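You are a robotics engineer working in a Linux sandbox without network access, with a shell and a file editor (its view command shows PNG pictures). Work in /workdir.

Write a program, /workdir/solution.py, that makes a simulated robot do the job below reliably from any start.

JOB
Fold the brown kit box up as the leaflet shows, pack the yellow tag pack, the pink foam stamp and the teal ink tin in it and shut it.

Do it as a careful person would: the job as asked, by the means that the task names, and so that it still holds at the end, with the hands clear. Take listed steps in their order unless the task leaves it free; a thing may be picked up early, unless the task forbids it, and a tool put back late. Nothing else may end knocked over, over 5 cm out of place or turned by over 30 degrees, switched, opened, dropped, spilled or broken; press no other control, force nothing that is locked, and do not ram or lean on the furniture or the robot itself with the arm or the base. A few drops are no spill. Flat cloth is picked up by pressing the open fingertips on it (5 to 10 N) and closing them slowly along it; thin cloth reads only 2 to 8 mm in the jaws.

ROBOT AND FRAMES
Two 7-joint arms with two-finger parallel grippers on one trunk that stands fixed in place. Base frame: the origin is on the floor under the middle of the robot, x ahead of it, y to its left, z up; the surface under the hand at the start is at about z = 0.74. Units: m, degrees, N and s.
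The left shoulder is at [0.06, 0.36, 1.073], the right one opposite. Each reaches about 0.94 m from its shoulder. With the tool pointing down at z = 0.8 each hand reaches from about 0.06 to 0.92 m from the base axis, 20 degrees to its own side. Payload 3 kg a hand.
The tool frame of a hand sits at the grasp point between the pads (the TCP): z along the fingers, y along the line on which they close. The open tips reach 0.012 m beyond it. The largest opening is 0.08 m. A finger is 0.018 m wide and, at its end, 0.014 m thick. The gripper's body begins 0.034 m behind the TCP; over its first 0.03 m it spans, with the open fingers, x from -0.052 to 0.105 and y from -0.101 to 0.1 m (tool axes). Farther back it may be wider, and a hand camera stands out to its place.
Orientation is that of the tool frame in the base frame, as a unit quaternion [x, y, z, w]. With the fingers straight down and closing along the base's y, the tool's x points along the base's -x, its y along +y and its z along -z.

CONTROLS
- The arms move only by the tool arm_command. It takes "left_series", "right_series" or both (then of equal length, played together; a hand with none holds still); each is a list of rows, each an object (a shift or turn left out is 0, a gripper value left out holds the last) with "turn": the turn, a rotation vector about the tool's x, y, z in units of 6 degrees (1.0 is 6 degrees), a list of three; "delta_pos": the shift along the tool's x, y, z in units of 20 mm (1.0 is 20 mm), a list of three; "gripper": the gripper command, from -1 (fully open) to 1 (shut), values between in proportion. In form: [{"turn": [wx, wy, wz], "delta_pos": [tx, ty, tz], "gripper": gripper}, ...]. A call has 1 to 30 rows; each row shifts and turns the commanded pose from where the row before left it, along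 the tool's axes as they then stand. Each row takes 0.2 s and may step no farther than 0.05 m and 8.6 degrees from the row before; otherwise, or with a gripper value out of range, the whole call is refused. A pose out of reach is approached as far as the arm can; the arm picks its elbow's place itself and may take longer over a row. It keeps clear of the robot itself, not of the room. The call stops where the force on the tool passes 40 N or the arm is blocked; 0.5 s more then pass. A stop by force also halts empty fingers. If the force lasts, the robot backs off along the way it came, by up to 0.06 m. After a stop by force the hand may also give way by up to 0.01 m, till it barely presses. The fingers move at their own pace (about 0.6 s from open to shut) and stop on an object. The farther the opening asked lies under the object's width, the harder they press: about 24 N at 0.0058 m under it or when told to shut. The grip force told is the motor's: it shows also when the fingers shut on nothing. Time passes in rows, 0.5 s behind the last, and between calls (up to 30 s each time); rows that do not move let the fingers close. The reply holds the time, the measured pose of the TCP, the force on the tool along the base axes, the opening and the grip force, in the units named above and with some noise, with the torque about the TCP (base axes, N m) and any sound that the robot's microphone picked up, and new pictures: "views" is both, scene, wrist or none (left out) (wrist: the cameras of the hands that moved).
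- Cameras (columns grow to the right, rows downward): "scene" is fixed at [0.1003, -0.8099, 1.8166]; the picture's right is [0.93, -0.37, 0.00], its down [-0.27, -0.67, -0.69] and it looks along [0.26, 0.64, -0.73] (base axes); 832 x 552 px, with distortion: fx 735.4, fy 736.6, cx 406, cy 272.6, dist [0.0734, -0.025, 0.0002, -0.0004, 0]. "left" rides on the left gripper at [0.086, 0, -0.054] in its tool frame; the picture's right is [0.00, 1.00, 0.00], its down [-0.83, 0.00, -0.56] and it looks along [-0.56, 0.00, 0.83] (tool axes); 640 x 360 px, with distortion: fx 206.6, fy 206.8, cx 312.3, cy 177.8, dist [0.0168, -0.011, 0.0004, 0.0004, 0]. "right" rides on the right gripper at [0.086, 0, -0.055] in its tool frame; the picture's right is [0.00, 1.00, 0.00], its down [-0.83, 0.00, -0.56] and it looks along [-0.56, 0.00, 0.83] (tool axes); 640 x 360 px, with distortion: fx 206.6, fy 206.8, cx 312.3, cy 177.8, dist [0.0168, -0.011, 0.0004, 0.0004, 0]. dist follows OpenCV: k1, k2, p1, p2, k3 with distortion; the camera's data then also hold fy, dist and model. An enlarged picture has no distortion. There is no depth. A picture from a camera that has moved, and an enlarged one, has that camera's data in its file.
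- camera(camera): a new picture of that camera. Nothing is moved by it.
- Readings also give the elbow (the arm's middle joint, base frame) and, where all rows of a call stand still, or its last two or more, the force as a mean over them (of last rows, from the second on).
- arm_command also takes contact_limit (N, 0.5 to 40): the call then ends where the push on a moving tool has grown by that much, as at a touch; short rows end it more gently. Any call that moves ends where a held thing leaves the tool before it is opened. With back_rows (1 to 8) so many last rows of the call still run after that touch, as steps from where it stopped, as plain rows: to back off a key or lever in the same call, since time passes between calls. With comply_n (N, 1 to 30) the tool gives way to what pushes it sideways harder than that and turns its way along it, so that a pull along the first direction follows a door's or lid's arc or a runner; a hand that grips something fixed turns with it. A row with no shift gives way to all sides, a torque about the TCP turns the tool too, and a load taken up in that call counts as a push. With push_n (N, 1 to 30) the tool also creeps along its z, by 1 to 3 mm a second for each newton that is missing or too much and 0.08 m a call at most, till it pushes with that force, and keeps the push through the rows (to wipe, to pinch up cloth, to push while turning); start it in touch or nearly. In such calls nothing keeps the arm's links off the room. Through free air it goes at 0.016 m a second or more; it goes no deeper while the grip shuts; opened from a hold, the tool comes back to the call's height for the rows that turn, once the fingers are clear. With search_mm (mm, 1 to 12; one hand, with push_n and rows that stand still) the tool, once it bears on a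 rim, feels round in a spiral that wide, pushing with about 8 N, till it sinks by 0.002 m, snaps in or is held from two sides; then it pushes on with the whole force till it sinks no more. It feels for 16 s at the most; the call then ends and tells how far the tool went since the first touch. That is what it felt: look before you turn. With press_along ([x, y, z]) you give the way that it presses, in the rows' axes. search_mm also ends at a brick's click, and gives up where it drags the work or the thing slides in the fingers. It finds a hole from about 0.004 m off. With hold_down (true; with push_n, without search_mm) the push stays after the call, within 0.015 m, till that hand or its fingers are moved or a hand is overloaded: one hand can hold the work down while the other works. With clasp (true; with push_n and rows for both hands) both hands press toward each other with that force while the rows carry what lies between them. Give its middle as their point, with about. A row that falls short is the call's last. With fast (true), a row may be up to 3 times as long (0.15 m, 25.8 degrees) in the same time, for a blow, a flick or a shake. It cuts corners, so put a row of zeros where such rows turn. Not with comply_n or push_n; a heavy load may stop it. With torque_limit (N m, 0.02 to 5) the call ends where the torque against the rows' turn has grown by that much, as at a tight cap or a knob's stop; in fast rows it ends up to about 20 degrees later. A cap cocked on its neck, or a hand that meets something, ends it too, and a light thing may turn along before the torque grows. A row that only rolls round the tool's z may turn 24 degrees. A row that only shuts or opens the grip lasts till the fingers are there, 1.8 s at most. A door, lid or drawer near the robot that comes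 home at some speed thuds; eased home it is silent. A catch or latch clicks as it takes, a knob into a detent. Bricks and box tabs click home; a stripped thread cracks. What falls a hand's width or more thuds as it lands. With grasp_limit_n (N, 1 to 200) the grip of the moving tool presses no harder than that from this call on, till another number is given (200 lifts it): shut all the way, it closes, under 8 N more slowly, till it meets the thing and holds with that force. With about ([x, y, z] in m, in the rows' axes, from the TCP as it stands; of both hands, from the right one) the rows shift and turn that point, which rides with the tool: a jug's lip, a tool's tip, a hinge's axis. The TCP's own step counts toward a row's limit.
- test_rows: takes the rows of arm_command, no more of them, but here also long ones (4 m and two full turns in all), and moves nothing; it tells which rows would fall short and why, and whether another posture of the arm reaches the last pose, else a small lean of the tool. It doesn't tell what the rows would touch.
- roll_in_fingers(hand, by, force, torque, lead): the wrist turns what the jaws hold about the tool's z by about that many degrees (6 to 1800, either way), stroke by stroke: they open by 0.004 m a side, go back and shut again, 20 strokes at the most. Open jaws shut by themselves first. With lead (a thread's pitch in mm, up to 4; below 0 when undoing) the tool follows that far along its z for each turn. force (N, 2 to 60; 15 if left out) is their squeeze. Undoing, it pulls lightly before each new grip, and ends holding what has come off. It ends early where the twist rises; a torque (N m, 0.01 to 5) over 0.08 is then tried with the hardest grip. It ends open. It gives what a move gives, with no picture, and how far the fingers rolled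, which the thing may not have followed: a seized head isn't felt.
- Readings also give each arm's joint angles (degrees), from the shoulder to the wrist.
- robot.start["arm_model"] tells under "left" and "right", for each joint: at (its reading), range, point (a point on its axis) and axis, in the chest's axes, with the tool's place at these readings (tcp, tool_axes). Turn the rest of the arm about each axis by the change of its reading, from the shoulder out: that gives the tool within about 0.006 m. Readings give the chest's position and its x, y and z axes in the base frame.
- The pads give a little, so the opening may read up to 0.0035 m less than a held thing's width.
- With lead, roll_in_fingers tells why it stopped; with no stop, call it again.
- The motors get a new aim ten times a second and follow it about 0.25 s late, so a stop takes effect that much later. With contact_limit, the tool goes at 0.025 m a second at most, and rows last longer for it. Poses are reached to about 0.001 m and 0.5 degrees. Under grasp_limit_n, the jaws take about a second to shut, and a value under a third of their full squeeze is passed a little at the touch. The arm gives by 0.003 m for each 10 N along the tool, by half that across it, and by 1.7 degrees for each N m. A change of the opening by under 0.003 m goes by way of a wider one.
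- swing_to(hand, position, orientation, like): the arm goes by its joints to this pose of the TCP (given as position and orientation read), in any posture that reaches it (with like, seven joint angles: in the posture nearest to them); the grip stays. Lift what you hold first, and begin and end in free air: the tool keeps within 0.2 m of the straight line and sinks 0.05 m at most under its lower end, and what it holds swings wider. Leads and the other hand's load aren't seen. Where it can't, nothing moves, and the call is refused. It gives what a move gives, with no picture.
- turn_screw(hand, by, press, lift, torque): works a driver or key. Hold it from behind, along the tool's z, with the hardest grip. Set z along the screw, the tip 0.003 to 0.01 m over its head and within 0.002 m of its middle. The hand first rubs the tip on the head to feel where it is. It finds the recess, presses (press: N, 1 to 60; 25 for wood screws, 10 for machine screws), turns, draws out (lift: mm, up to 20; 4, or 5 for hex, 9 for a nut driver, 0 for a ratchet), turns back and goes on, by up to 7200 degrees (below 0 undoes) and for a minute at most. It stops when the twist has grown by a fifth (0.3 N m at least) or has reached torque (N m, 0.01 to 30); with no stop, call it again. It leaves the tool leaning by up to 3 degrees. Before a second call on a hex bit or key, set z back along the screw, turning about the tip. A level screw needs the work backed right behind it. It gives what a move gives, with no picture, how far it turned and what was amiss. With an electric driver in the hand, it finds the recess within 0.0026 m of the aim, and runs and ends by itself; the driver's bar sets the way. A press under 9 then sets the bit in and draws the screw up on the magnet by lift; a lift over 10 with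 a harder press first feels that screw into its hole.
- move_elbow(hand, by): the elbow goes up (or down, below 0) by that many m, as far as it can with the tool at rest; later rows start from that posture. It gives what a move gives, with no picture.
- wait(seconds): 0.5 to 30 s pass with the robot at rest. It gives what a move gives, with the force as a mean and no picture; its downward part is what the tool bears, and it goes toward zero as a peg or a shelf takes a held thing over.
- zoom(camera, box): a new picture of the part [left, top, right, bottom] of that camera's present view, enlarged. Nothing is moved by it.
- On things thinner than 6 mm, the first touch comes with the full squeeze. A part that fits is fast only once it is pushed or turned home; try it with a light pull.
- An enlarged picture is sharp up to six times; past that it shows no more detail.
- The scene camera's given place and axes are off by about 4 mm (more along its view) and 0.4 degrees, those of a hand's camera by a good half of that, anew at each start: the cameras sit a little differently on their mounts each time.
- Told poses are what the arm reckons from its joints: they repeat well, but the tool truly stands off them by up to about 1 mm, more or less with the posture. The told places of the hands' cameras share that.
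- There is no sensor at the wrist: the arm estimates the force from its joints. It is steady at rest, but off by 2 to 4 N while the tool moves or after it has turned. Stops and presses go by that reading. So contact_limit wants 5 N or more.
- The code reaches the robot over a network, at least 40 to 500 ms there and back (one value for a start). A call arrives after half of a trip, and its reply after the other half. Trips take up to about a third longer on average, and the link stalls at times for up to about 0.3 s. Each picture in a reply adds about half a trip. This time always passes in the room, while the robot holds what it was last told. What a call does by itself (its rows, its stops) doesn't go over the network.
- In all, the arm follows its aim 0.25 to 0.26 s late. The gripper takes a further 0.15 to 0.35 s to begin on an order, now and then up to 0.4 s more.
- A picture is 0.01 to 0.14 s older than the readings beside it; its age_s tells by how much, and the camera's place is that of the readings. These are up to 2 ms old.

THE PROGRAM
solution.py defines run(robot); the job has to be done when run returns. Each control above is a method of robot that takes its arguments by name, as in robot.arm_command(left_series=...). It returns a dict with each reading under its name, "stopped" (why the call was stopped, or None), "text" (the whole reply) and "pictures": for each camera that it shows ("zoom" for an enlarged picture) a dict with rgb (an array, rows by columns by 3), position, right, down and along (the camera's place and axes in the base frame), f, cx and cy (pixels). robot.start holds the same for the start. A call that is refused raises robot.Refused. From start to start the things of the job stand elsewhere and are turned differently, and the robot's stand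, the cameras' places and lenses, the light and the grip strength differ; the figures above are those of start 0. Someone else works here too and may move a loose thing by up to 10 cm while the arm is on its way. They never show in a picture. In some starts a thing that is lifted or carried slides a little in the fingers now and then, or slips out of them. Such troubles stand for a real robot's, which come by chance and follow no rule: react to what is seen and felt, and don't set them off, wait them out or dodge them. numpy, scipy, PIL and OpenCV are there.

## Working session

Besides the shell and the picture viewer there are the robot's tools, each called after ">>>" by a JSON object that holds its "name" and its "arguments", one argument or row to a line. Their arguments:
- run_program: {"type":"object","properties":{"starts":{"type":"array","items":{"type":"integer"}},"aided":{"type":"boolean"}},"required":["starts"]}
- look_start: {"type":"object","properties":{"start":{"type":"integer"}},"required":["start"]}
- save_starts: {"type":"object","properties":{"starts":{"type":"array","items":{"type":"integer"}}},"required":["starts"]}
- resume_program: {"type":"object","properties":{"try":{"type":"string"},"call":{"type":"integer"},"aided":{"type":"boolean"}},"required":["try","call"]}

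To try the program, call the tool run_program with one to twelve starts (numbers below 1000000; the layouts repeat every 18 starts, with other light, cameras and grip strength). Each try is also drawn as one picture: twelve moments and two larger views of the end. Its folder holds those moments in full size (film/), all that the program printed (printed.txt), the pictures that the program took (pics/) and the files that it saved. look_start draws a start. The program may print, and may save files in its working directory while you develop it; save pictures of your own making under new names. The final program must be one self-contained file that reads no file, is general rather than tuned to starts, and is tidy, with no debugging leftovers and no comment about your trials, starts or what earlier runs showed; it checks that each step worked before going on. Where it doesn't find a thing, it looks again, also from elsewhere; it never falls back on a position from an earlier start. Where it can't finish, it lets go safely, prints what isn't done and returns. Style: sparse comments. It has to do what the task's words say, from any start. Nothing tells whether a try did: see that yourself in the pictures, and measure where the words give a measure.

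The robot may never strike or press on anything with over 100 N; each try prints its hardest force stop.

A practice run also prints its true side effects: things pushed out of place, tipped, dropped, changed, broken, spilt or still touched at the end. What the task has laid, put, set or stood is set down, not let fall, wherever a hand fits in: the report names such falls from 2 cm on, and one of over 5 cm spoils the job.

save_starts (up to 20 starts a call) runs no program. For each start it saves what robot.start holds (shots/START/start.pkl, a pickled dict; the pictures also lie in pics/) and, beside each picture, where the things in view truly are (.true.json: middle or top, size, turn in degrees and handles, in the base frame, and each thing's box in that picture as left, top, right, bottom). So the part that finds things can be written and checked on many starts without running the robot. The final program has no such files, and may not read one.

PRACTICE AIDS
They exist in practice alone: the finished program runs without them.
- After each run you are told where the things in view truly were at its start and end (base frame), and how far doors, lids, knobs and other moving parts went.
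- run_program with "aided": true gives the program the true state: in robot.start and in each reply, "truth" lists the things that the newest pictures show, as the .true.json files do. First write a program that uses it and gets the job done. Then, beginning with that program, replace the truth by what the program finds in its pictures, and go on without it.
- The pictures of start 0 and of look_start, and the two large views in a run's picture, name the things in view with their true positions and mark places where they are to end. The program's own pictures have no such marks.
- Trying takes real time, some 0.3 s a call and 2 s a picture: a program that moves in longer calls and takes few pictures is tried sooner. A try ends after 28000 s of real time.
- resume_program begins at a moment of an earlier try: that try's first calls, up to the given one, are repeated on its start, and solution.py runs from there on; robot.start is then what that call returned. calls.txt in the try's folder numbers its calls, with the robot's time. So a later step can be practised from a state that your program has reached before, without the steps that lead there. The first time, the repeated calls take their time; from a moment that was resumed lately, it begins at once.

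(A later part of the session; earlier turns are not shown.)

```bash
cd /workdir; ls; ls dev; wc -l dev/*.py; ls runs | tail -20
```

```text
__pycache__
dev
pics
runs
shots
solution.py
start0
a_base.py
aid.py
arm.py
b_card.py
c_steps.py
d_pack.py
e_job.py
eyes_true.py
fake.py
lib0.py
log.txt
m.py
mk.sh
mka.sh
old
pk.py
plan.py
rec.py
rect.py
sheet.py
st.py
st_ok_shut.py
t.py
   202 dev/a_base.py
    29 dev/aid.py
   107 dev/arm.py
     9 dev/b_card.py
   408 dev/c_steps.py
   114 dev/d_pack.py
    81 dev/e_job.py
    24 dev/eyes_true.py
   105 dev/fake.py
   154 dev/lib0.py
    24 dev/m.py
    79 dev/pk.py
    65 dev/plan.py
    53 dev/rec.py
    30 dev/rect.py
    14 dev/sheet.py
   273 dev/st.py
   274 dev/st_ok_shut.py
    12 dev/t.py
  2057 total
037_start3
038_start3
039_start3
040_start3
041_start3
042_start3
043_start3
044_start3
045_start3
046_start3
047_start3
048_start11
048_start16
048_start2
048_start3
049_start2
050_start11
050_start16
050_start2
050_start7
```

```bash
cd /workdir/dev; cat a_base.py b_card.py
```

```text
"""Fold the kit box, pack the three items and shut it.

Most poses are given in the box frame: origin under the middle of the box's base, on the work board;
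X toward the far side, Y toward the front wall, Z up. Lengths in m, angles in degrees.
"""
from collections import namedtuple

import cv2
import numpy as np
from scipy.optimize import least_squares
from scipy.spatial.transform import Rotation

HANDS = ("left", "right")
SIDE = {"left": 1, "right": -1}
EX, EY, EZ = np.eye(3)
BOARD_Z = 0.746
TIP = 0.0123                                # fingertips beyond the TCP
FINGER, HALF_FINGER = 0.0137, 0.0085        # a fingertip's thickness and half width
OPEN = 0.08
SWIVEL = {"left": 0, "right": 36}           # the right elbow stands out, so that the forearms clear each other


class Hitch(Exception):
    """A step did not go as meant."""


# ---------------------------------------------------------------- poses

Pose = namedtuple("Pose", "tip R width")    # tip: the middle between the fingertips


def rot(axis, deg):
    return Rotation.from_rotvec(np.asarray(axis, float) * np.radians(deg)).as_matrix()


def sincos(deg):
    return np.sin(np.radians(deg)), np.cos(np.radians(deg))


def heading(R):
    return np.degrees(np.arctan2(R[1, 0], R[0, 0]))


def arc(start, end, step=7):
    return np.linspace(start, end, int(abs(end - start) / step) + 2)[1:]


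def facing(azimuth, lean=0):
    """Fingers down, the camera toward the azimuth, the hand leaning to the camera's side."""
    return rot(EZ, azimuth) @ rot(EY, lean) @ np.diag([1.0, -1.0, -1.0])


def outward(hand, lean, roll=0, twist=0):
    """Closing along X and leaning away from the other hand."""
    return rot(EZ, twist) @ rot(EY, roll) @ facing(90 * SIDE[hand], lean)


def touch(point, R, width=None, spot=(0, 0, 0)):
    """The pose that puts a spot of the fingers (tool axes, from the tips' middle) on a point."""
    return Pose(np.array(point, float) - R @ np.array(spot, float), R, width)


def moved(pose, dx=0.0, dy=0.0, dz=0.0, width=None):
    return Pose(pose.tip + (dx, dy, dz), pose.R, pose.width if width is None else width)


def above(pose, dz):
    return moved(pose, dz=dz)


# ---------------------------------------------------------------- arms

class Rig:
    """Moves the hands through poses of the box frame."""

    def __init__(self, robot):
        self.robot, self.reply = robot, robot.start
        self.origin, self.axes = np.array([0, 0, BOARD_Z]), np.eye(3)
        self.aim = {hand: self.tcp(hand) for hand in HANDS}
        self.heard = ""

    def call(self, name, **args):
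        try:
            self.reply = getattr(self.robot, name)(**args)
        except self.robot.Refused as refusal:
            raise Hitch(f"{name} was refused: {refusal}") from refusal
        self.heard += "".join(line for line in self.reply["text"].splitlines() if line.startswith("heard"))
        return self.reply

    def tcp(self, hand):
        return np.array(self.reply[hand + "_position"]), Rotation.from_quat(self.reply[hand + "_orientation"]).as_matrix()

    def width(self, hand):
        return self.reply[hand + "_width"]

    def force(self, hand):
        return self.axes.T @ self.reply[hand + "_force"]

    def to_box(self, p, R):
        return Pose(self.axes.T @ (p + TIP * R[:, 2] - self.origin), self.axes.T @ R, None)

    def to_base(self, pose):
        R = self.axes @ pose.R
        return self.origin + self.axes @ pose.tip - TIP * R[:, 2], R

    def aimed(self, hand):
        return self.to_box(*self.aim[hand])

    def measured(self, hand):
        return self.to_box(*self.tcp(hand))

    def rows(self, ways, step, turn):
        """Rows that take the hands through their ways in step with each other."""
        rows, at = {hand: [] for hand in ways}, dict(self.aim)
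        for i in range(max(map(len, ways.values()))):
            legs = {}
            for hand, way in ways.items():
                pose = way[min(i, len(way) - 1)]
                p, R = self.to_base(pose)
                legs[hand] = (p - at[hand][0], Rotation.from_matrix(at[hand][1].T @ R).as_rotvec(degrees=True), pose.width)
            count = max(max(np.linalg.norm(shift) / step, np.linalg.norm(spin) / turn) for shift, spin, _ in legs.values())
            count = max(1, int(np.ceil(count - 1e-6)))
            for hand, (shift, spin, width) in legs.items():
                p, R = at[hand]
                for _ in range(count):
                    row = {"delta_pos": (R.T @ shift / count / 0.02).tolist(), "turn": (spin / count / 6).tolist()}
                    if width is not None:
                        row["gripper"] = float(np.clip(1 - 2 * width / OPEN, -1, 1))
                    rows[hand].append(row)
                    R = R @ Rotation.from_rotvec(spin / count, degrees=True).as_matrix()
                at[hand] = (p + shift, R)
        return rows, at

    def go(self, step=0.04, turn=8.0, hold=0, **ways):
        """Each hand named follows a pose or a list of poses; then it rests for `hold` rows."""
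        ways = {hand: way if isinstance(way, list) else [way] for hand, way in ways.items()}
        rows, end = self.rows(ways, step, turn)
        series = {hand + "_series": way + [{"delta_pos": [0, 0, 0]}] * hold for hand, way in rows.items()}
        for first in range(0, len(next(iter(series.values()))), 30):
            reply = self.call("arm_command", **{name: way[first:first + 30] for name, way in series.items()})
            if reply["stopped"] or "short by" in reply["text"]:
                self.aim = {hand: self.tcp(hand) for hand in HANDS}
                raise Hitch(reply["stopped"] or reply["text"][-200:])
        self.aim = end
        for hand in ways:
            miss = np.linalg.norm(self.tcp(hand)[0] - end[hand][0])
            if miss > 0.003 + 0.0005 * np.linalg.norm(self.force(hand)):
                print("MISS", getattr(self.robot, "i", 0), hand, ((self.measured(hand).tip - self.aimed(hand).tip) * 1000).round(1), self.force(hand).round())  #D

    def wait(self, seconds):
        self.call("wait", seconds=seconds)

    def release(self, hand, width):
        """Stop pressing, then open."""
        self.go(**{hand: self.measured(hand)})
        self.go(hold=2, **{hand: moved(self.aimed(hand), width=width)})

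    def chain(self, hand, joints):
        """The TCP, the tool's axes and the elbow's outward swivel at these joint angles (chest axes)."""
        model = self.robot.start["arm_model"][hand]
        R, t, points = np.eye(3), np.zeros(3), []
        for point, axis, change in zip(np.array(model["point"]), model["axis"], np.subtract(joints, model["at"])):
            points.append(R @ point + t)
            turn = rot(axis, change)
            R, t = R @ turn, R @ (point - turn @ point) + t
        reach, elbow = points[4] - points[0], points[3] - points[0]
        across = np.cross(EZ, reach)
        swivel = np.arctan2(SIDE[hand] * elbow @ across, elbow @ np.cross(reach / np.linalg.norm(reach), across))
        return R @ model["tcp"] + t, R @ np.array(model["tool_axes"]).T, np.degrees(swivel)

    def swivel(self, hand):
        return self.chain(hand, self.reply[hand + "_joint angles"])[2]

    def swing_elbow(self, hand, swivel):
        """Take the posture with this swivel; the hand must be well clear."""
        now = np.array(self.reply[hand + "_joint angles"])
        p, R, _ = self.chain(hand, now)
        low, high = np.array(self.robot.start["arm_model"][hand]["range"]).T

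        def error(joints):
            p2, R2, swivel2 = self.chain(hand, joints)
            return np.r_[5 * (p2 - p), Rotation.from_matrix(R2.T @ R).as_rotvec(), np.radians(swivel2 - swivel)]

        guess = np.clip([30 - swivel, 10 + swivel / 2, 1.5 * swivel, now[3], -0.7 * swivel, now[5], now[6]], low + 1, high - 1)
        like = least_squares(error, guess, bounds=(low, high), max_nfev=40).x
        p, R = self.aim[hand]
        reply = self.call("swing_to", hand=hand, position=p.tolist(), orientation=Rotation.from_matrix(R).as_quat().tolist(), like=like.tolist())
        if reply["stopped"]:
            self.aim = {h: self.tcp(h) for h in HANDS}
            raise Hitch(reply["stopped"])

    def set_elbow(self, hand, clear=False):
        """Bring an elbow back to its swivel, the tool at rest unless the hand is well clear."""
        swivel, now = SWIVEL[hand], self.swivel(hand)
        twisted = abs(self.reply[hand + "_joint angles"][2] - 1.5 * swivel) > 70
        if clear and (twisted or now < swivel - 20):
            self.swing_elbow(hand, swivel)
        elif abs(now - swivel) > 6 and abs(now) > 12:
            self.call("move_elbow", hand=hand, by=float(0.3 * (sincos(swivel)[1] - sincos(now)[1]) + 0.02 * (swivel == 0)), **({"deg": swivel + 8 * np.sign(now) * (swivel == 0)} if getattr(self.robot, "fake", 0) is True else {}))
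        else:  #D
            return  #D
        print("elbow", hand, round(now), round(self.swivel(hand)), np.round(self.reply[hand + "_joint angles"][:3]))  #D


# ---------------------------------------------------------------- the box

HALF = 0.0015                               # half the card's thickness; the creases lie at this height
SIDE_X, SIDE_LENGTH, EAR_Y = 0.0914, 0.0535, 0.078
FRONT_Y, FRONT_HALF, FRONT_CHAIN = 0.0818, 0.089, 0.1147
BACK_Y, WALL, LID = -0.0815, 0.053, 0.153
WING_X, WING, FLAP_Y, FLAP = 0.0874, 0.0453, -0.2875, 0.0475
```

```bash
cd /workdir/dev; cat c_steps.py
```

```text
# ---------------------------------------------------------------- folding

def fingertip(hand, side, point, lean, roll, outer=False, back=0.0, twist=0):
    """The open hand with the low edge of its +X (side 1) or -X finger on a point."""
    spot = (HALF_FINGER, SIDE[hand] * side * (OPEN / 2 + FINGER * outer), -back)
    return touch(point, outward(hand, lean, roll, twist), OPEN, spot)


def behind_wall(hand, side, hinge, length, y, angle, roll, lean, inset=0.002, below=0.008):
    """The outer finger's pad behind a side wall or wing that stands at this angle."""
    s, c = sincos(angle)
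    r, back = (length - inset, below) if angle + roll <= 90 else (length - 0.011, 0)
    return fingertip(hand, side, (side * (hinge + r * c + HALF * s), y, HALF + r * s - HALF * c), lean, side * roll, back=back)


def scoop(pad):
    """The way of a pad that starts beside an overhanging edge and lifts it to 45 degrees."""
    return [pad(angle, roll, inset=inset, below=below) for angle, roll, below, inset in
            ((5, 15, .004, .003), (10, 20, .005, .0025), (20, 20, .007, .0015), (30, 20, .008, .001), (45, 20, .008, .001))]


def pinch(hand, side, y, z=0.03, width=None, lean=12, out=0.0):
    return touch((side * (SIDE_X + out), y, z), outward(hand, lean), width)


def ear_pose(hand, side, angle, gap=0.0, out=0.0):
    """Shut fingers behind an ear of the hand's own end."""
    s, c = sincos(angle)
    along, normal = np.array([-side * s, SIDE[hand] * c]), np.array([side * c, SIDE[hand] * s])
    clear = FINGER * abs(normal[0]) + HALF_FINGER * abs(normal[1]) + HALF + gap
    x, y = np.array([side * (SIDE_X + out), SIDE[hand] * EAR_Y]) + 0.045 * along + clear * normal
    return touch((x, y, 0.028), outward(hand, 15 if hand == "left" else 20), 0.0)


def fork(x, y, z, roll, width, spot):
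    """The left hand closing along Y."""
    return touch((x, y, z), rot(EX, -roll) @ facing(180), width, spot)


def behind_end(x, hinge_y, length, angle, gap=0.0, deep=0.009, inset=0.011):
    """The shut right hand behind a panel that points to -Y when it lies flat."""
    s, c = sincos(angle)
    r, back = (length + gap, deep) if angle <= 65 else (length - inset, 0)
    return touch((x, hinge_y - r * c - HALF * s, HALF + r * s - HALF * c), outward("right", 25), 0.0, (-HALF_FINGER, 0, -back))


def on_lid(lid, x, r, depth, wall=90):
    """The point r along the lid from its hinge and `depth` toward its inside."""
    s, c = sincos(lid + wall - 90)
    hinge = np.array([x, BACK_Y - WALL * sincos(wall)[1], HALF + WALL * sincos(wall)[0]])
    return hinge + r * np.array([0, s, c]) + depth * np.array([0, c, -s])


def on_wing(angle):
    s, c = sincos(angle)
    return WING_X + 0.027 * c + HALF * s, 0.027 * s - HALF * c


def vee(lid, wing, r=0.114, wall=90, roll=None, x=None):
    """The open right hand: one fingertip on the lid, the other on the far wing."""
    wing_x, depth = on_wing(wing)
    s, c = sincos(lid + wall - 90)
    inward = np.array([0, c, -s])
    roll = np.degrees(np.arcsin((depth + 0.0027) / OPEN)) if roll is None else roll
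    R = facing(-90, np.clip(82 - lid, 18, 48)) @ rot(EX, -roll)
    off = HALF + HALF_FINGER * abs(inward @ R[:, 0]) + FINGER * max(0, inward @ R[:, 1])
    return touch(on_lid(lid, wing_x - OPEN * sincos(roll)[1] if x is None else x, r, -off, wall), R, OPEN, (0, OPEN / 2, 0))


def poke(lid, wing, out=0.0):
    """The shut left hand with a corner of its tips on the near wing."""
    R = facing(170, 23)
    x, depth = on_wing(wing)
    corner = max(((a, b, 0) for a in (-HALF_FINGER, HALF_FINGER) for b in (-FINGER, FINGER)), key=lambda spot: R[0] @ spot)
    return touch(on_lid(lid, -x - out, 0.122, depth), R, 0.0, corner)


def on_flap(lid, flap):
    """The shut left hand on the flap's outside, no lower than just over the front wall."""
    s, c = sincos(flap - 90)
    root, point = on_lid(lid, -0.035, LID + HALF, 0), on_lid(lid, -0.035, LID + HALF - 0.038 * s, 0.038 * c)
    point = root + (point - root) * min(1, (root[2] - 0.0675) / (root[2] - point[2]))
    return touch(point, outward("left", 27), 0.0, (-HALF_FINGER, 0, 0))


class Folder:
    """The leaflet's steps. Each starts with the hands above the box and leaves them free."""

    def __init__(self, rig, eyes):
        self.rig, self.eyes, self.go = rig, eyes, rig.go

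    def farness(self):
        return np.clip((self.rig.origin[0] - 0.46) / 0.18, 0, 1)

    def hold_side(self, hand, side, y, lean):
        """Pinch a side wall and press the box on the board by it."""
        def at(z, width, out=0.0):
            return {hand: pinch(hand, side, y, z, width, lean, out)}
        self.go(**at(0.09, 0.05, 0.006))
        self.rig.set_elbow(hand)
        self.go(**at(0.03, 0.05, 0.006))
        self.go(hold=3, **at(0.03, 0.0))
        self.go(step=0.004, **at(0.026, None))
        log(self.rig, "held %s" % self.rig.width(hand), "Ls Rs")  #D
        if not 0.0012 < self.rig.width(hand) < 0.006:
            raise Hitch("the side wall is not between the fingers")

    def let_go(self, hand, width=0.03):
        self.rig.release(hand, width)
        self.go(**{hand: above(self.rig.aimed(hand), 0.07)})

    def shove(self, distance):
        """Push the flat blank toward the robot, away from the leaflet and out over the board's edge."""
        R = facing(180, 8)

        def both(dx, z):
            return {"left": touch((FRONT_HALF + dx, 0.156, z), R, 0.0, (HALF_FINGER, 0, 0)),
                    "right": touch((WING_X + WING + dx, -0.245, z), R, 0.0, (HALF_FINGER, 0, 0))}
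        self.go(**both(0.007, 0.1))
        self.rig.set_elbow("left")
        self.go(**both(0.007, 0.008))
        self.go(step=0.002, hold=1, **both(0.007, 0.0005))
        self.go(step=0.008, **both(-distance, 0.0005))
        log(self.rig, "pushed", "")  #D
        self.go(**both(0.007 - distance, 0.1))
        self.rig.origin = self.rig.origin - distance * self.rig.axes[:, 0]

    def far_side(self):
        """Pressing the overhanging edge tips the far edge up for the other hand."""
        far = self.farness()
        lean, roll = 8 + 8 * far, 20 - 6 * far

        def pad(angle, roll, **where):
            return behind_wall("left", 1, SIDE_X, SIDE_LENGTH, 0.04, angle, roll, 15 + 10 * far, **where)
        press = fingertip("right", -1, (-0.138, -0.04, -0.007), lean, -6.2, outer=True)
        ready = pad(14, roll - 5, inset=-0.010, below=0.009)
        self.go(left=[above(ready, 0.06), above(ready, 0.008)], right=[above(press, 0.06), above(press, 0.016)])
        self.go(left=ready, right=press, step=0.002, hold=1)
        log(self.rig, "seesaw", "Ls Rs")  #D
        self.go(left=pad(14, roll - 5, inset=0.003, below=0.009), step=0.003)
        self.go(right=fingertip("right", 1, (-0.044, -0.04, -0.007), lean, 2), step=0.002, turn=1.5, hold=1)
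        log(self.rig, "hold", "Ls Rs")  #D
        self.go(left=[pad(a, roll, inset=0.003) for a in arc(14, 45)], step=0.004, turn=3)
        self.go(left=[pad(a, np.interp(a, (45, 100), (roll, 20))) for a in arc(45, 156)], step=0.01)
        log(self.rig, "top", "Ls Rs")  #D
        self.rig.wait(5)
        self.go(left=[pad(a, 20) for a in arc(156, 80, 12)], step=0.02)

    def near_side(self):
        def pad(angle, roll, **where):
            return behind_wall("right", -1, SIDE_X, SIDE_LENGTH, -0.04, angle, roll, 8 + 8 * self.farness(), **where)
        pin = fingertip("left", -1, (0.022, 0.04, -0.009), 15, -14, outer=True)
        ready = pad(0, 8, inset=-0.008, below=0.003)
        self.go(left=[above(pin, 0.08), above(pin, 0.015)], right=[above(ready, 0.06), above(ready, 0.008)])
        self.go(left=pin, right=ready, step=0.002, hold=1)
        log(self.rig, "pin", "Ls Rs")  #D
        self.go(right=pad(0, 8, inset=0.003, below=0.003), step=0.002)
        self.go(right=scoop(pad), step=0.004, turn=3)
        log(self.rig, "45", "Ls Rs")  #D
        self.go(right=[pad(a, 20) for a in arc(45, 156)], step=0.01)
        log(self.rig, "top", "Ls Rs")  #D
        self.rig.wait(5)
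        self.go(right=[pad(a, 20) for a in arc(156, 80, 12)], step=0.02)

    def ear(self, hand, side, top, out=0.0):
        """Bend an ear well past square, so that it springs back to square."""
        ready = ear_pose(hand, side, -35, gap=0.005)
        self.go(**{hand: [above(ready, 0.06), ready]})
        self.go(step=0.012, **{hand: [ear_pose(hand, side, a, out=out * max(0, a - 90) / (top - 90)) for a in arc(-35, top, 10)]})
        log(self.rig, "top", "Lfe Rfe" if hand == "left" else "Lbe Rbe")  #D
        self.rig.wait(4)
        back = [ear_pose(hand, side, a) for a in arc(top, 70, 15)]
        self.go(step=0.02, **{hand: back + [above(back[-1], 0.06)]})

    def front_ears(self):
        self.hold_side("right", 1, -0.04, 12)
        if self.eyes.angle["near front ear"] < 70:
            self.ear("left", -1, 145, out=0.005)
        if self.eyes.angle["far front ear"] < 70:
            self.ear("left", 1, 145)
        self.let_go("right")

    def front_wall(self):
        """Raise the front wall, roll its top and the inner wall over the ears and click the tabs home."""
        rig = self.rig

        def behind(x, angle, gap=0.0):
            s, c = sincos(angle)
            r, back = (FRONT_CHAIN + gap, 0.013) if angle <= 68 else (FRONT_CHAIN - 0.013, 0)
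            return fork(x, FRONT_Y + r * c + HALF * s, HALF + r * s - HALF * c, 22, 0.0, (0, -FINGER, -back))

        def under(gap):
            return fork(0.06, 0.199 + gap, 0.046, 22, 0.0, (0, -FINGER, -0.013))

        def over(angle):
            s, c = sincos(angle)
            r = 0.05 - 0.006 * angle / 62
            return fork(-0.05, FRONT_Y - r * s + HALF * c, HALF + WALL + r * c + HALF * s, 20, 0.044, (0, -0.022 - FINGER, 0))

        def astride(y, z, roll, width=0.044):
            return fork(-0.05, y, z, roll, width, (0, 0.022, 0))
        self.hold_side("right", 1, -0.04, 12)
        self.go(left=above(under(0.014), 0.05))
        rig.set_elbow("left")
        self.go(left=under(0.014), right=pinch("right", 1, -0.04, 0.062, lean=16.5), step=0.008)
        log(rig, "lifted", "Fw Wt Iw")  #D
        self.go(left=under(0.001), step=0.004)
        self.go(left=behind(0.06, 23, -0.001), right=pinch("right", 1, -0.04, 0.026), step=0.003, hold=1)
        log(rig, "lowered", "Fw Wt Iw")  #D
        self.go(left=[behind(0.06, a) for a in arc(23, 70, 5)], step=0.01)
        self.go(left=[behind(-0.05, a) for a in (70, *arc(70, 90, 5))], step=0.02)
        self.go(left=over(0), hold=3)
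        self.go(left=[over(a) for a in arc(0, 62, 6)], step=0.01)
        log(rig, "over", "Lfe Rfe Fw Wt Iw")  #D
        self.go(left=[astride(*at) for at in ((.0875, .054, 20), (.0865, .046, 18), (.0855, .040, 15), (.085, .034, 12), (.085, .028, 8),
                                             (.085, .022, 4), (.085, .016, 0), (.1, .014, 0))], step=0.003, turn=3)
        log(rig, "down", "Lfe Rfe Fw Wt Iw")  #D
        self.latch()
        self.go(left=[fork(-0.05, 0.078, 0.07, 0, None, (0, 0, 0)), fork(-0.04, 0.14, 0.09, 0, None, (0, 0, 0))])
        self.let_go("right")

    def latch(self):
        """Squeeze the two walls together; rocking the hand lifts the tabs off the base on their way to the slots."""
        rig = self.rig

        def squeeze(roll, z=0.0135, width=0.0):
            return fork(-0.05, 0.0782, z, roll, width, (0, 0, 0))
        rig.heard = ""
        self.go(left=squeeze(-2), hold=5)
        log(rig, "squeeze %s" % rig.width("left"), "Fw Wt Iw")  #D
        for _ in range(6):
            if rig.width("left") < 0.0105:
                break
            self.go(left=squeeze(6), turn=2, hold=3)
            log(rig, "rock+ %s" % rig.width("left"), "Fw Wt Iw")  #D
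            self.go(left=squeeze(-1), turn=2, hold=1)
            log(rig, "rock- %s %s" % (rig.width("left"), rig.heard), "Fw Wt Iw")  #D
        self.go(left=squeeze(0, width=0.024), hold=2)
        self.go(left=squeeze(0, 0.002, 0.024), step=0.002, hold=4)
        log(rig, "palm %s" % rig.heard, "Fw Wt Iw")  #D

    def back_ears(self):
        self.hold_side("left", 1, 0.05, 15)
        if self.eyes.angle["near back ear"] < 75:
            self.ear("right", -1, 158)
        if self.eyes.angle["far back ear"] < 75:
            self.ear("right", 1, 160)
        self.let_go("left")

    def carry(self, dx, dy):
        self.hold_side("left", 1, 0.05, 15)
        held = self.rig.measured("left")
        self.go(left=[above(held, 0.001), moved(held, dx, dy, 0.001), moved(held, dx, dy)], step=0.015)
        self.rig.origin = self.rig.origin + self.rig.axes @ (dx, dy, 0)
        self.let_go("left")

    def far_wing(self):
        roll = 20 - 4 * self.farness()

        def pad(angle, roll, **where):
            return behind_wall("right", 1, WING_X, WING, -0.26, angle, roll, 18, **where)

        def press(z, roll):
            return fingertip("left", -1, (-0.130, -0.198, z), 6, roll, outer=True, twist=30)
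        ready = pad(16, roll - 5, inset=-0.010, below=0.009)
        self.go(left=above(press(-0.008, -6.2), 0.11), right=above(ready, 0.08))
        for hand in HANDS:
            self.rig.set_elbow(hand)
        self.go(left=above(press(-0.008, -6.2), 0.016), right=above(ready, 0.008))
        self.go(left=press(-0.008, -6.2), right=ready, step=0.002, hold=1)
        log(self.rig, "seesaw", "Lid Lw Rw")  #D
        self.go(right=pad(16, roll - 5, inset=0.003, below=0.009), step=0.003)
        self.go(left=press(-0.004, 2), step=0.002, turn=1.5, hold=1)
        log(self.rig, "hold", "Lid Lw Rw")  #D
        self.go(right=[pad(a, roll, inset=0.003) for a in arc(16, 45)], step=0.004, turn=3)
        self.go(right=[pad(a, roll) for a in arc(45, 102)], step=0.01)
        log(self.rig, "top", "Lid Lw Rw")  #D
        self.rig.wait(4)
        self.go(right=[pad(a, roll) for a in arc(102, 48, 12)], step=0.02)

    def pin_lid(self):
        pin = fingertip("right", -1, (0.0, -0.283, -0.010), 22, -8, outer=True, twist=-15)
        self.go(right=above(pin, 0.07))
        self.rig.set_elbow("right")
        self.go(right=above(pin, 0.015))
        self.go(right=pin, step=0.002, hold=1)
        log(self.rig, "pin", "Lid Lw Rw")  #D

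    def near_wing(self):
        def pad(angle, roll, lean=2, **where):
            return behind_wall("left", -1, WING_X, WING, -0.192, angle, roll, lean, **where)
        ready = pad(0, 8, inset=-0.008, below=0.003)
        self.pin_lid()
        self.go(left=[above(ready, 0.10), above(ready, 0.008)])
        self.go(left=[ready, pad(0, 8, inset=0.003, below=0.003)], step=0.002)
        log(self.rig, "under", "Lid Lw Rw")  #D
        self.go(left=scoop(pad), step=0.004, turn=3)
        self.go(left=[pad(a, 20, 10) for a in arc(45, 106)], step=0.01)
        log(self.rig, "top", "Lid Lw Rw")  #D
        self.rig.wait(4)
        self.go(left=[pad(a, 20, 7) for a in arc(106, 48, 12)], step=0.02)

    def start_flap(self):
        """Lift the lid by its near wing to get under the flap."""
        def on_near_wing(z, width, roll=0):
            return touch((-WING_X, -0.2, z), outward("left", 7, roll), width)

        def behind(angle, gap=0.0):
            return behind_end(-0.052, FLAP_Y, FLAP, angle, gap)
        self.pin_lid()
        self.go(left=[on_near_wing(0.10, 0.07), on_near_wing(0.007, 0.07)])
        self.go(left=on_near_wing(0.007, 0.0), hold=3)
        log(self.rig, "pinched %s" % self.rig.width("left"), "Lid Rw Fl")  #D
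        lifted = self.rig.aimed("right")
        self.go(right=[above(lifted, 0.02), moved(lifted, 0, -0.05, 0.03, width=0.0), above(behind(20, 0.02), 0.01)])
        self.go(left=on_near_wing(0.03, None), right=behind(20, 0.02), step=0.006)
        self.go(right=behind(20, 0.002), step=0.004)
        log(self.rig, "under", "Lid Rw Fl")  #D
        self.go(left=on_near_wing(-0.003, None, 3), right=behind(20, -0.002), step=0.003, hold=1)
        log(self.rig, "lowered", "Lid Rw Fl")  #D
        self.go(right=[behind(a, -0.002) for a in arc(20, 60, 5)] + [behind(a) for a in arc(60, 88, 5)], step=0.005)
        self.go(right=[behind(a) for a in arc(88, 66, 10)] + [behind(40, 0.012)], step=0.01)
        self.let_go("left", 0.06)

    def crease_flap(self):
        def behind(angle, gap=0.0):
            return behind_end(-0.052, FLAP_Y, FLAP, angle, gap)
        self.hold_side("left", -1, 0.05, 15)
        self.go(right=[above(behind(35, 0.014), 0.06), behind(35, 0.014)])
        self.go(right=[behind(a) for a in arc(35, 160)], step=0.008)
        log(self.rig, "top", "Lid Fl")  #D
        self.rig.wait(4)
        self.go(right=[behind(a) for a in arc(150, 75, 12)] + [behind(50, 0.015)], step=0.02)
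        self.let_go("left")

    def back_wall(self):
        """Tip the box to get under the lid's end, then raise the lid and with it the back wall."""
        def behind(angle, gap=-0.001):
            return behind_end(-0.083, BACK_Y, WALL + LID + HALF, angle, gap, 0.013, 0.013)

        def bend(lid, wall=90):
            return touch(on_lid(lid, -0.083, 0.141, -HALF, wall), outward("right", 25), 0.0, (-HALF_FINGER, 0, 0))
        self.hold_side("left", -1, 0.05, 15)
        self.go(right=[above(behind(6.5, 0.035), 0.08), above(behind(6.5, 0.035), 0.02), behind(6.5, 0.018)])
        self.go(left=pinch("left", -1, 0.05, 0.05, lean=21), step=0.006, turn=2)
        self.go(right=behind(6.5, 0.002), step=0.004)
        log(self.rig, "under", "Bw Lid")  #D
        self.go(left=pinch("left", -1, 0.05, 0.024, lean=15), right=behind(7), step=0.003, turn=1.5, hold=1)
        log(self.rig, "lowered", "Bw Lid")  #D
        self.go(right=[behind(a) for a in arc(7, 90, 4)] + [bend(a) for a in arc(0, 27, 5)], step=0.015)
        log(self.rig, "top", "Bw Lid Lbe Rbe")  #D
        self.rig.wait(4)
        self.go(right=[bend(np.interp(a, (50, 90), (8, 27)), a) for a in arc(90, 30, 8)], step=0.03)
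        self.let_go("left")

    def shut(self):
        """Squeeze the wings inward while the lid comes down, tuck the flap in and press the lid home."""
        rig = self.rig

        def on_front(z):
            return touch((-0.05, 0.083, z), outward("left", 18), 0.0, (HALF_FINGER, 0, 0))

        def raising(wall):
            return vee(np.interp(wall, (50, 90), (8, 20)), 35, np.interp(wall, (60, 90), (0.122, 0.114)), wall)

        def pressing(lid, r=0.105):
            return vee(lid, 90, r, roll=-5, x=0.02)

        def squeezing(stations):
            return {"left": [poke(*at) for at in stations], "right": [vee(*at) for at in stations]}
        self.go(left=[on_front(0.08), on_front(0.064)], right=[moved(raising(25), 0, -0.02, 0.1), raising(25)], hold=1)
        self.go(left=on_front(0.046), step=0.003)
        stage(rig, "shut1", Bw=90, Lid=30)  #D
        self.go(right=[raising(a) for a in arc(25, 90, 8)] + [vee(a, 35) for a in (26, 32, 37)], step=0.025)
        log(rig, "up", "Bw Lid Lw Rw")  #D
        rig.wait(3)
        self.go(right=[vee(a, 35) for a in (32, 27)], step=0.012)
        self.go(left=[on_front(0.066), touch((-0.14, 0.06, 0.10), rot(EZ, 160) @ rot(EY, 12) @ rot(EZ, -160) @ facing(140), 0.0),
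                      poke(27, 35, 0.02), poke(27, 35)])
        stage(rig, "shut2", Lw=105, Rw=105)  #D
        self.go(**squeezing([(27, wing) for wing in arc(35, 113, 8)]))
        log(rig, "squeezed", "Bw Lid Lw Rw")  #D
        stage(rig, "shut3", Lid=45)  #D
        self.go(step=0.01, **squeezing([(lid, 113) for lid in arc(27, 58, 2)]))
        log(rig, "58", "Bw Lid Lw Rw")  #D
        stage(rig, "rel", Lid=58, Lw=90, Rw=90)  #D
        way = squeezing([(58, wing) for wing in arc(113, 65, 10)])
        self.go(left=way["left"] + [poke(58, 65, 0.02)], right=way["right"] + [pressing(58, 0.114)])
        log(rig, "rel", "Bw Lid Lw Rw")  #D
        stage(rig, "ramp")  #D
        rig.set_elbow("right")
        self.go(left=[touch((-0.135, 0.06, 0.10), facing(130, 6), 0.0), touch((-0.10, 0.115, 0.09), facing(95, 12), 0.0),
                      moved(on_flap(66, 90), dy=0.03)], right=[pressing(58, 0.114), pressing(62, 0.11), pressing(66)])
        self.eyes.locate(["left"])
        stage(rig, "tuck", Lid=66, Fl=104)  #D
        self.go(left=moved(on_flap(66, 90), dy=0.008), right=pressing(66))
        self.go(left=on_flap(66, 106), step=0.004)
        log(rig, "tuck", "Lid Lw Rw Fl")  #D
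        self.go(left=[on_flap(a, 106) for a in arc(66, 77, 1.5)], right=[pressing(a + 1) for a in arc(66, 77, 1.5)], step=0.01)
        log(rig, "77", "Lid Lw Rw Fl")  #D
        tucked = rig.aimed("left")
        self.go(left=[moved(tucked, dy=0.02), moved(tucked, dy=0.06, dz=0.04)])
        stage(rig, "home", Lid=85)  #D
        self.go(right=[pressing(a) for a in arc(79, 93, 2)], step=0.01, hold=15)
        log(rig, "home", "Bw Lid Lw Rw Fl")  #D
        self.go(right=above(rig.aimed("right"), 0.02), step=0.004)
```

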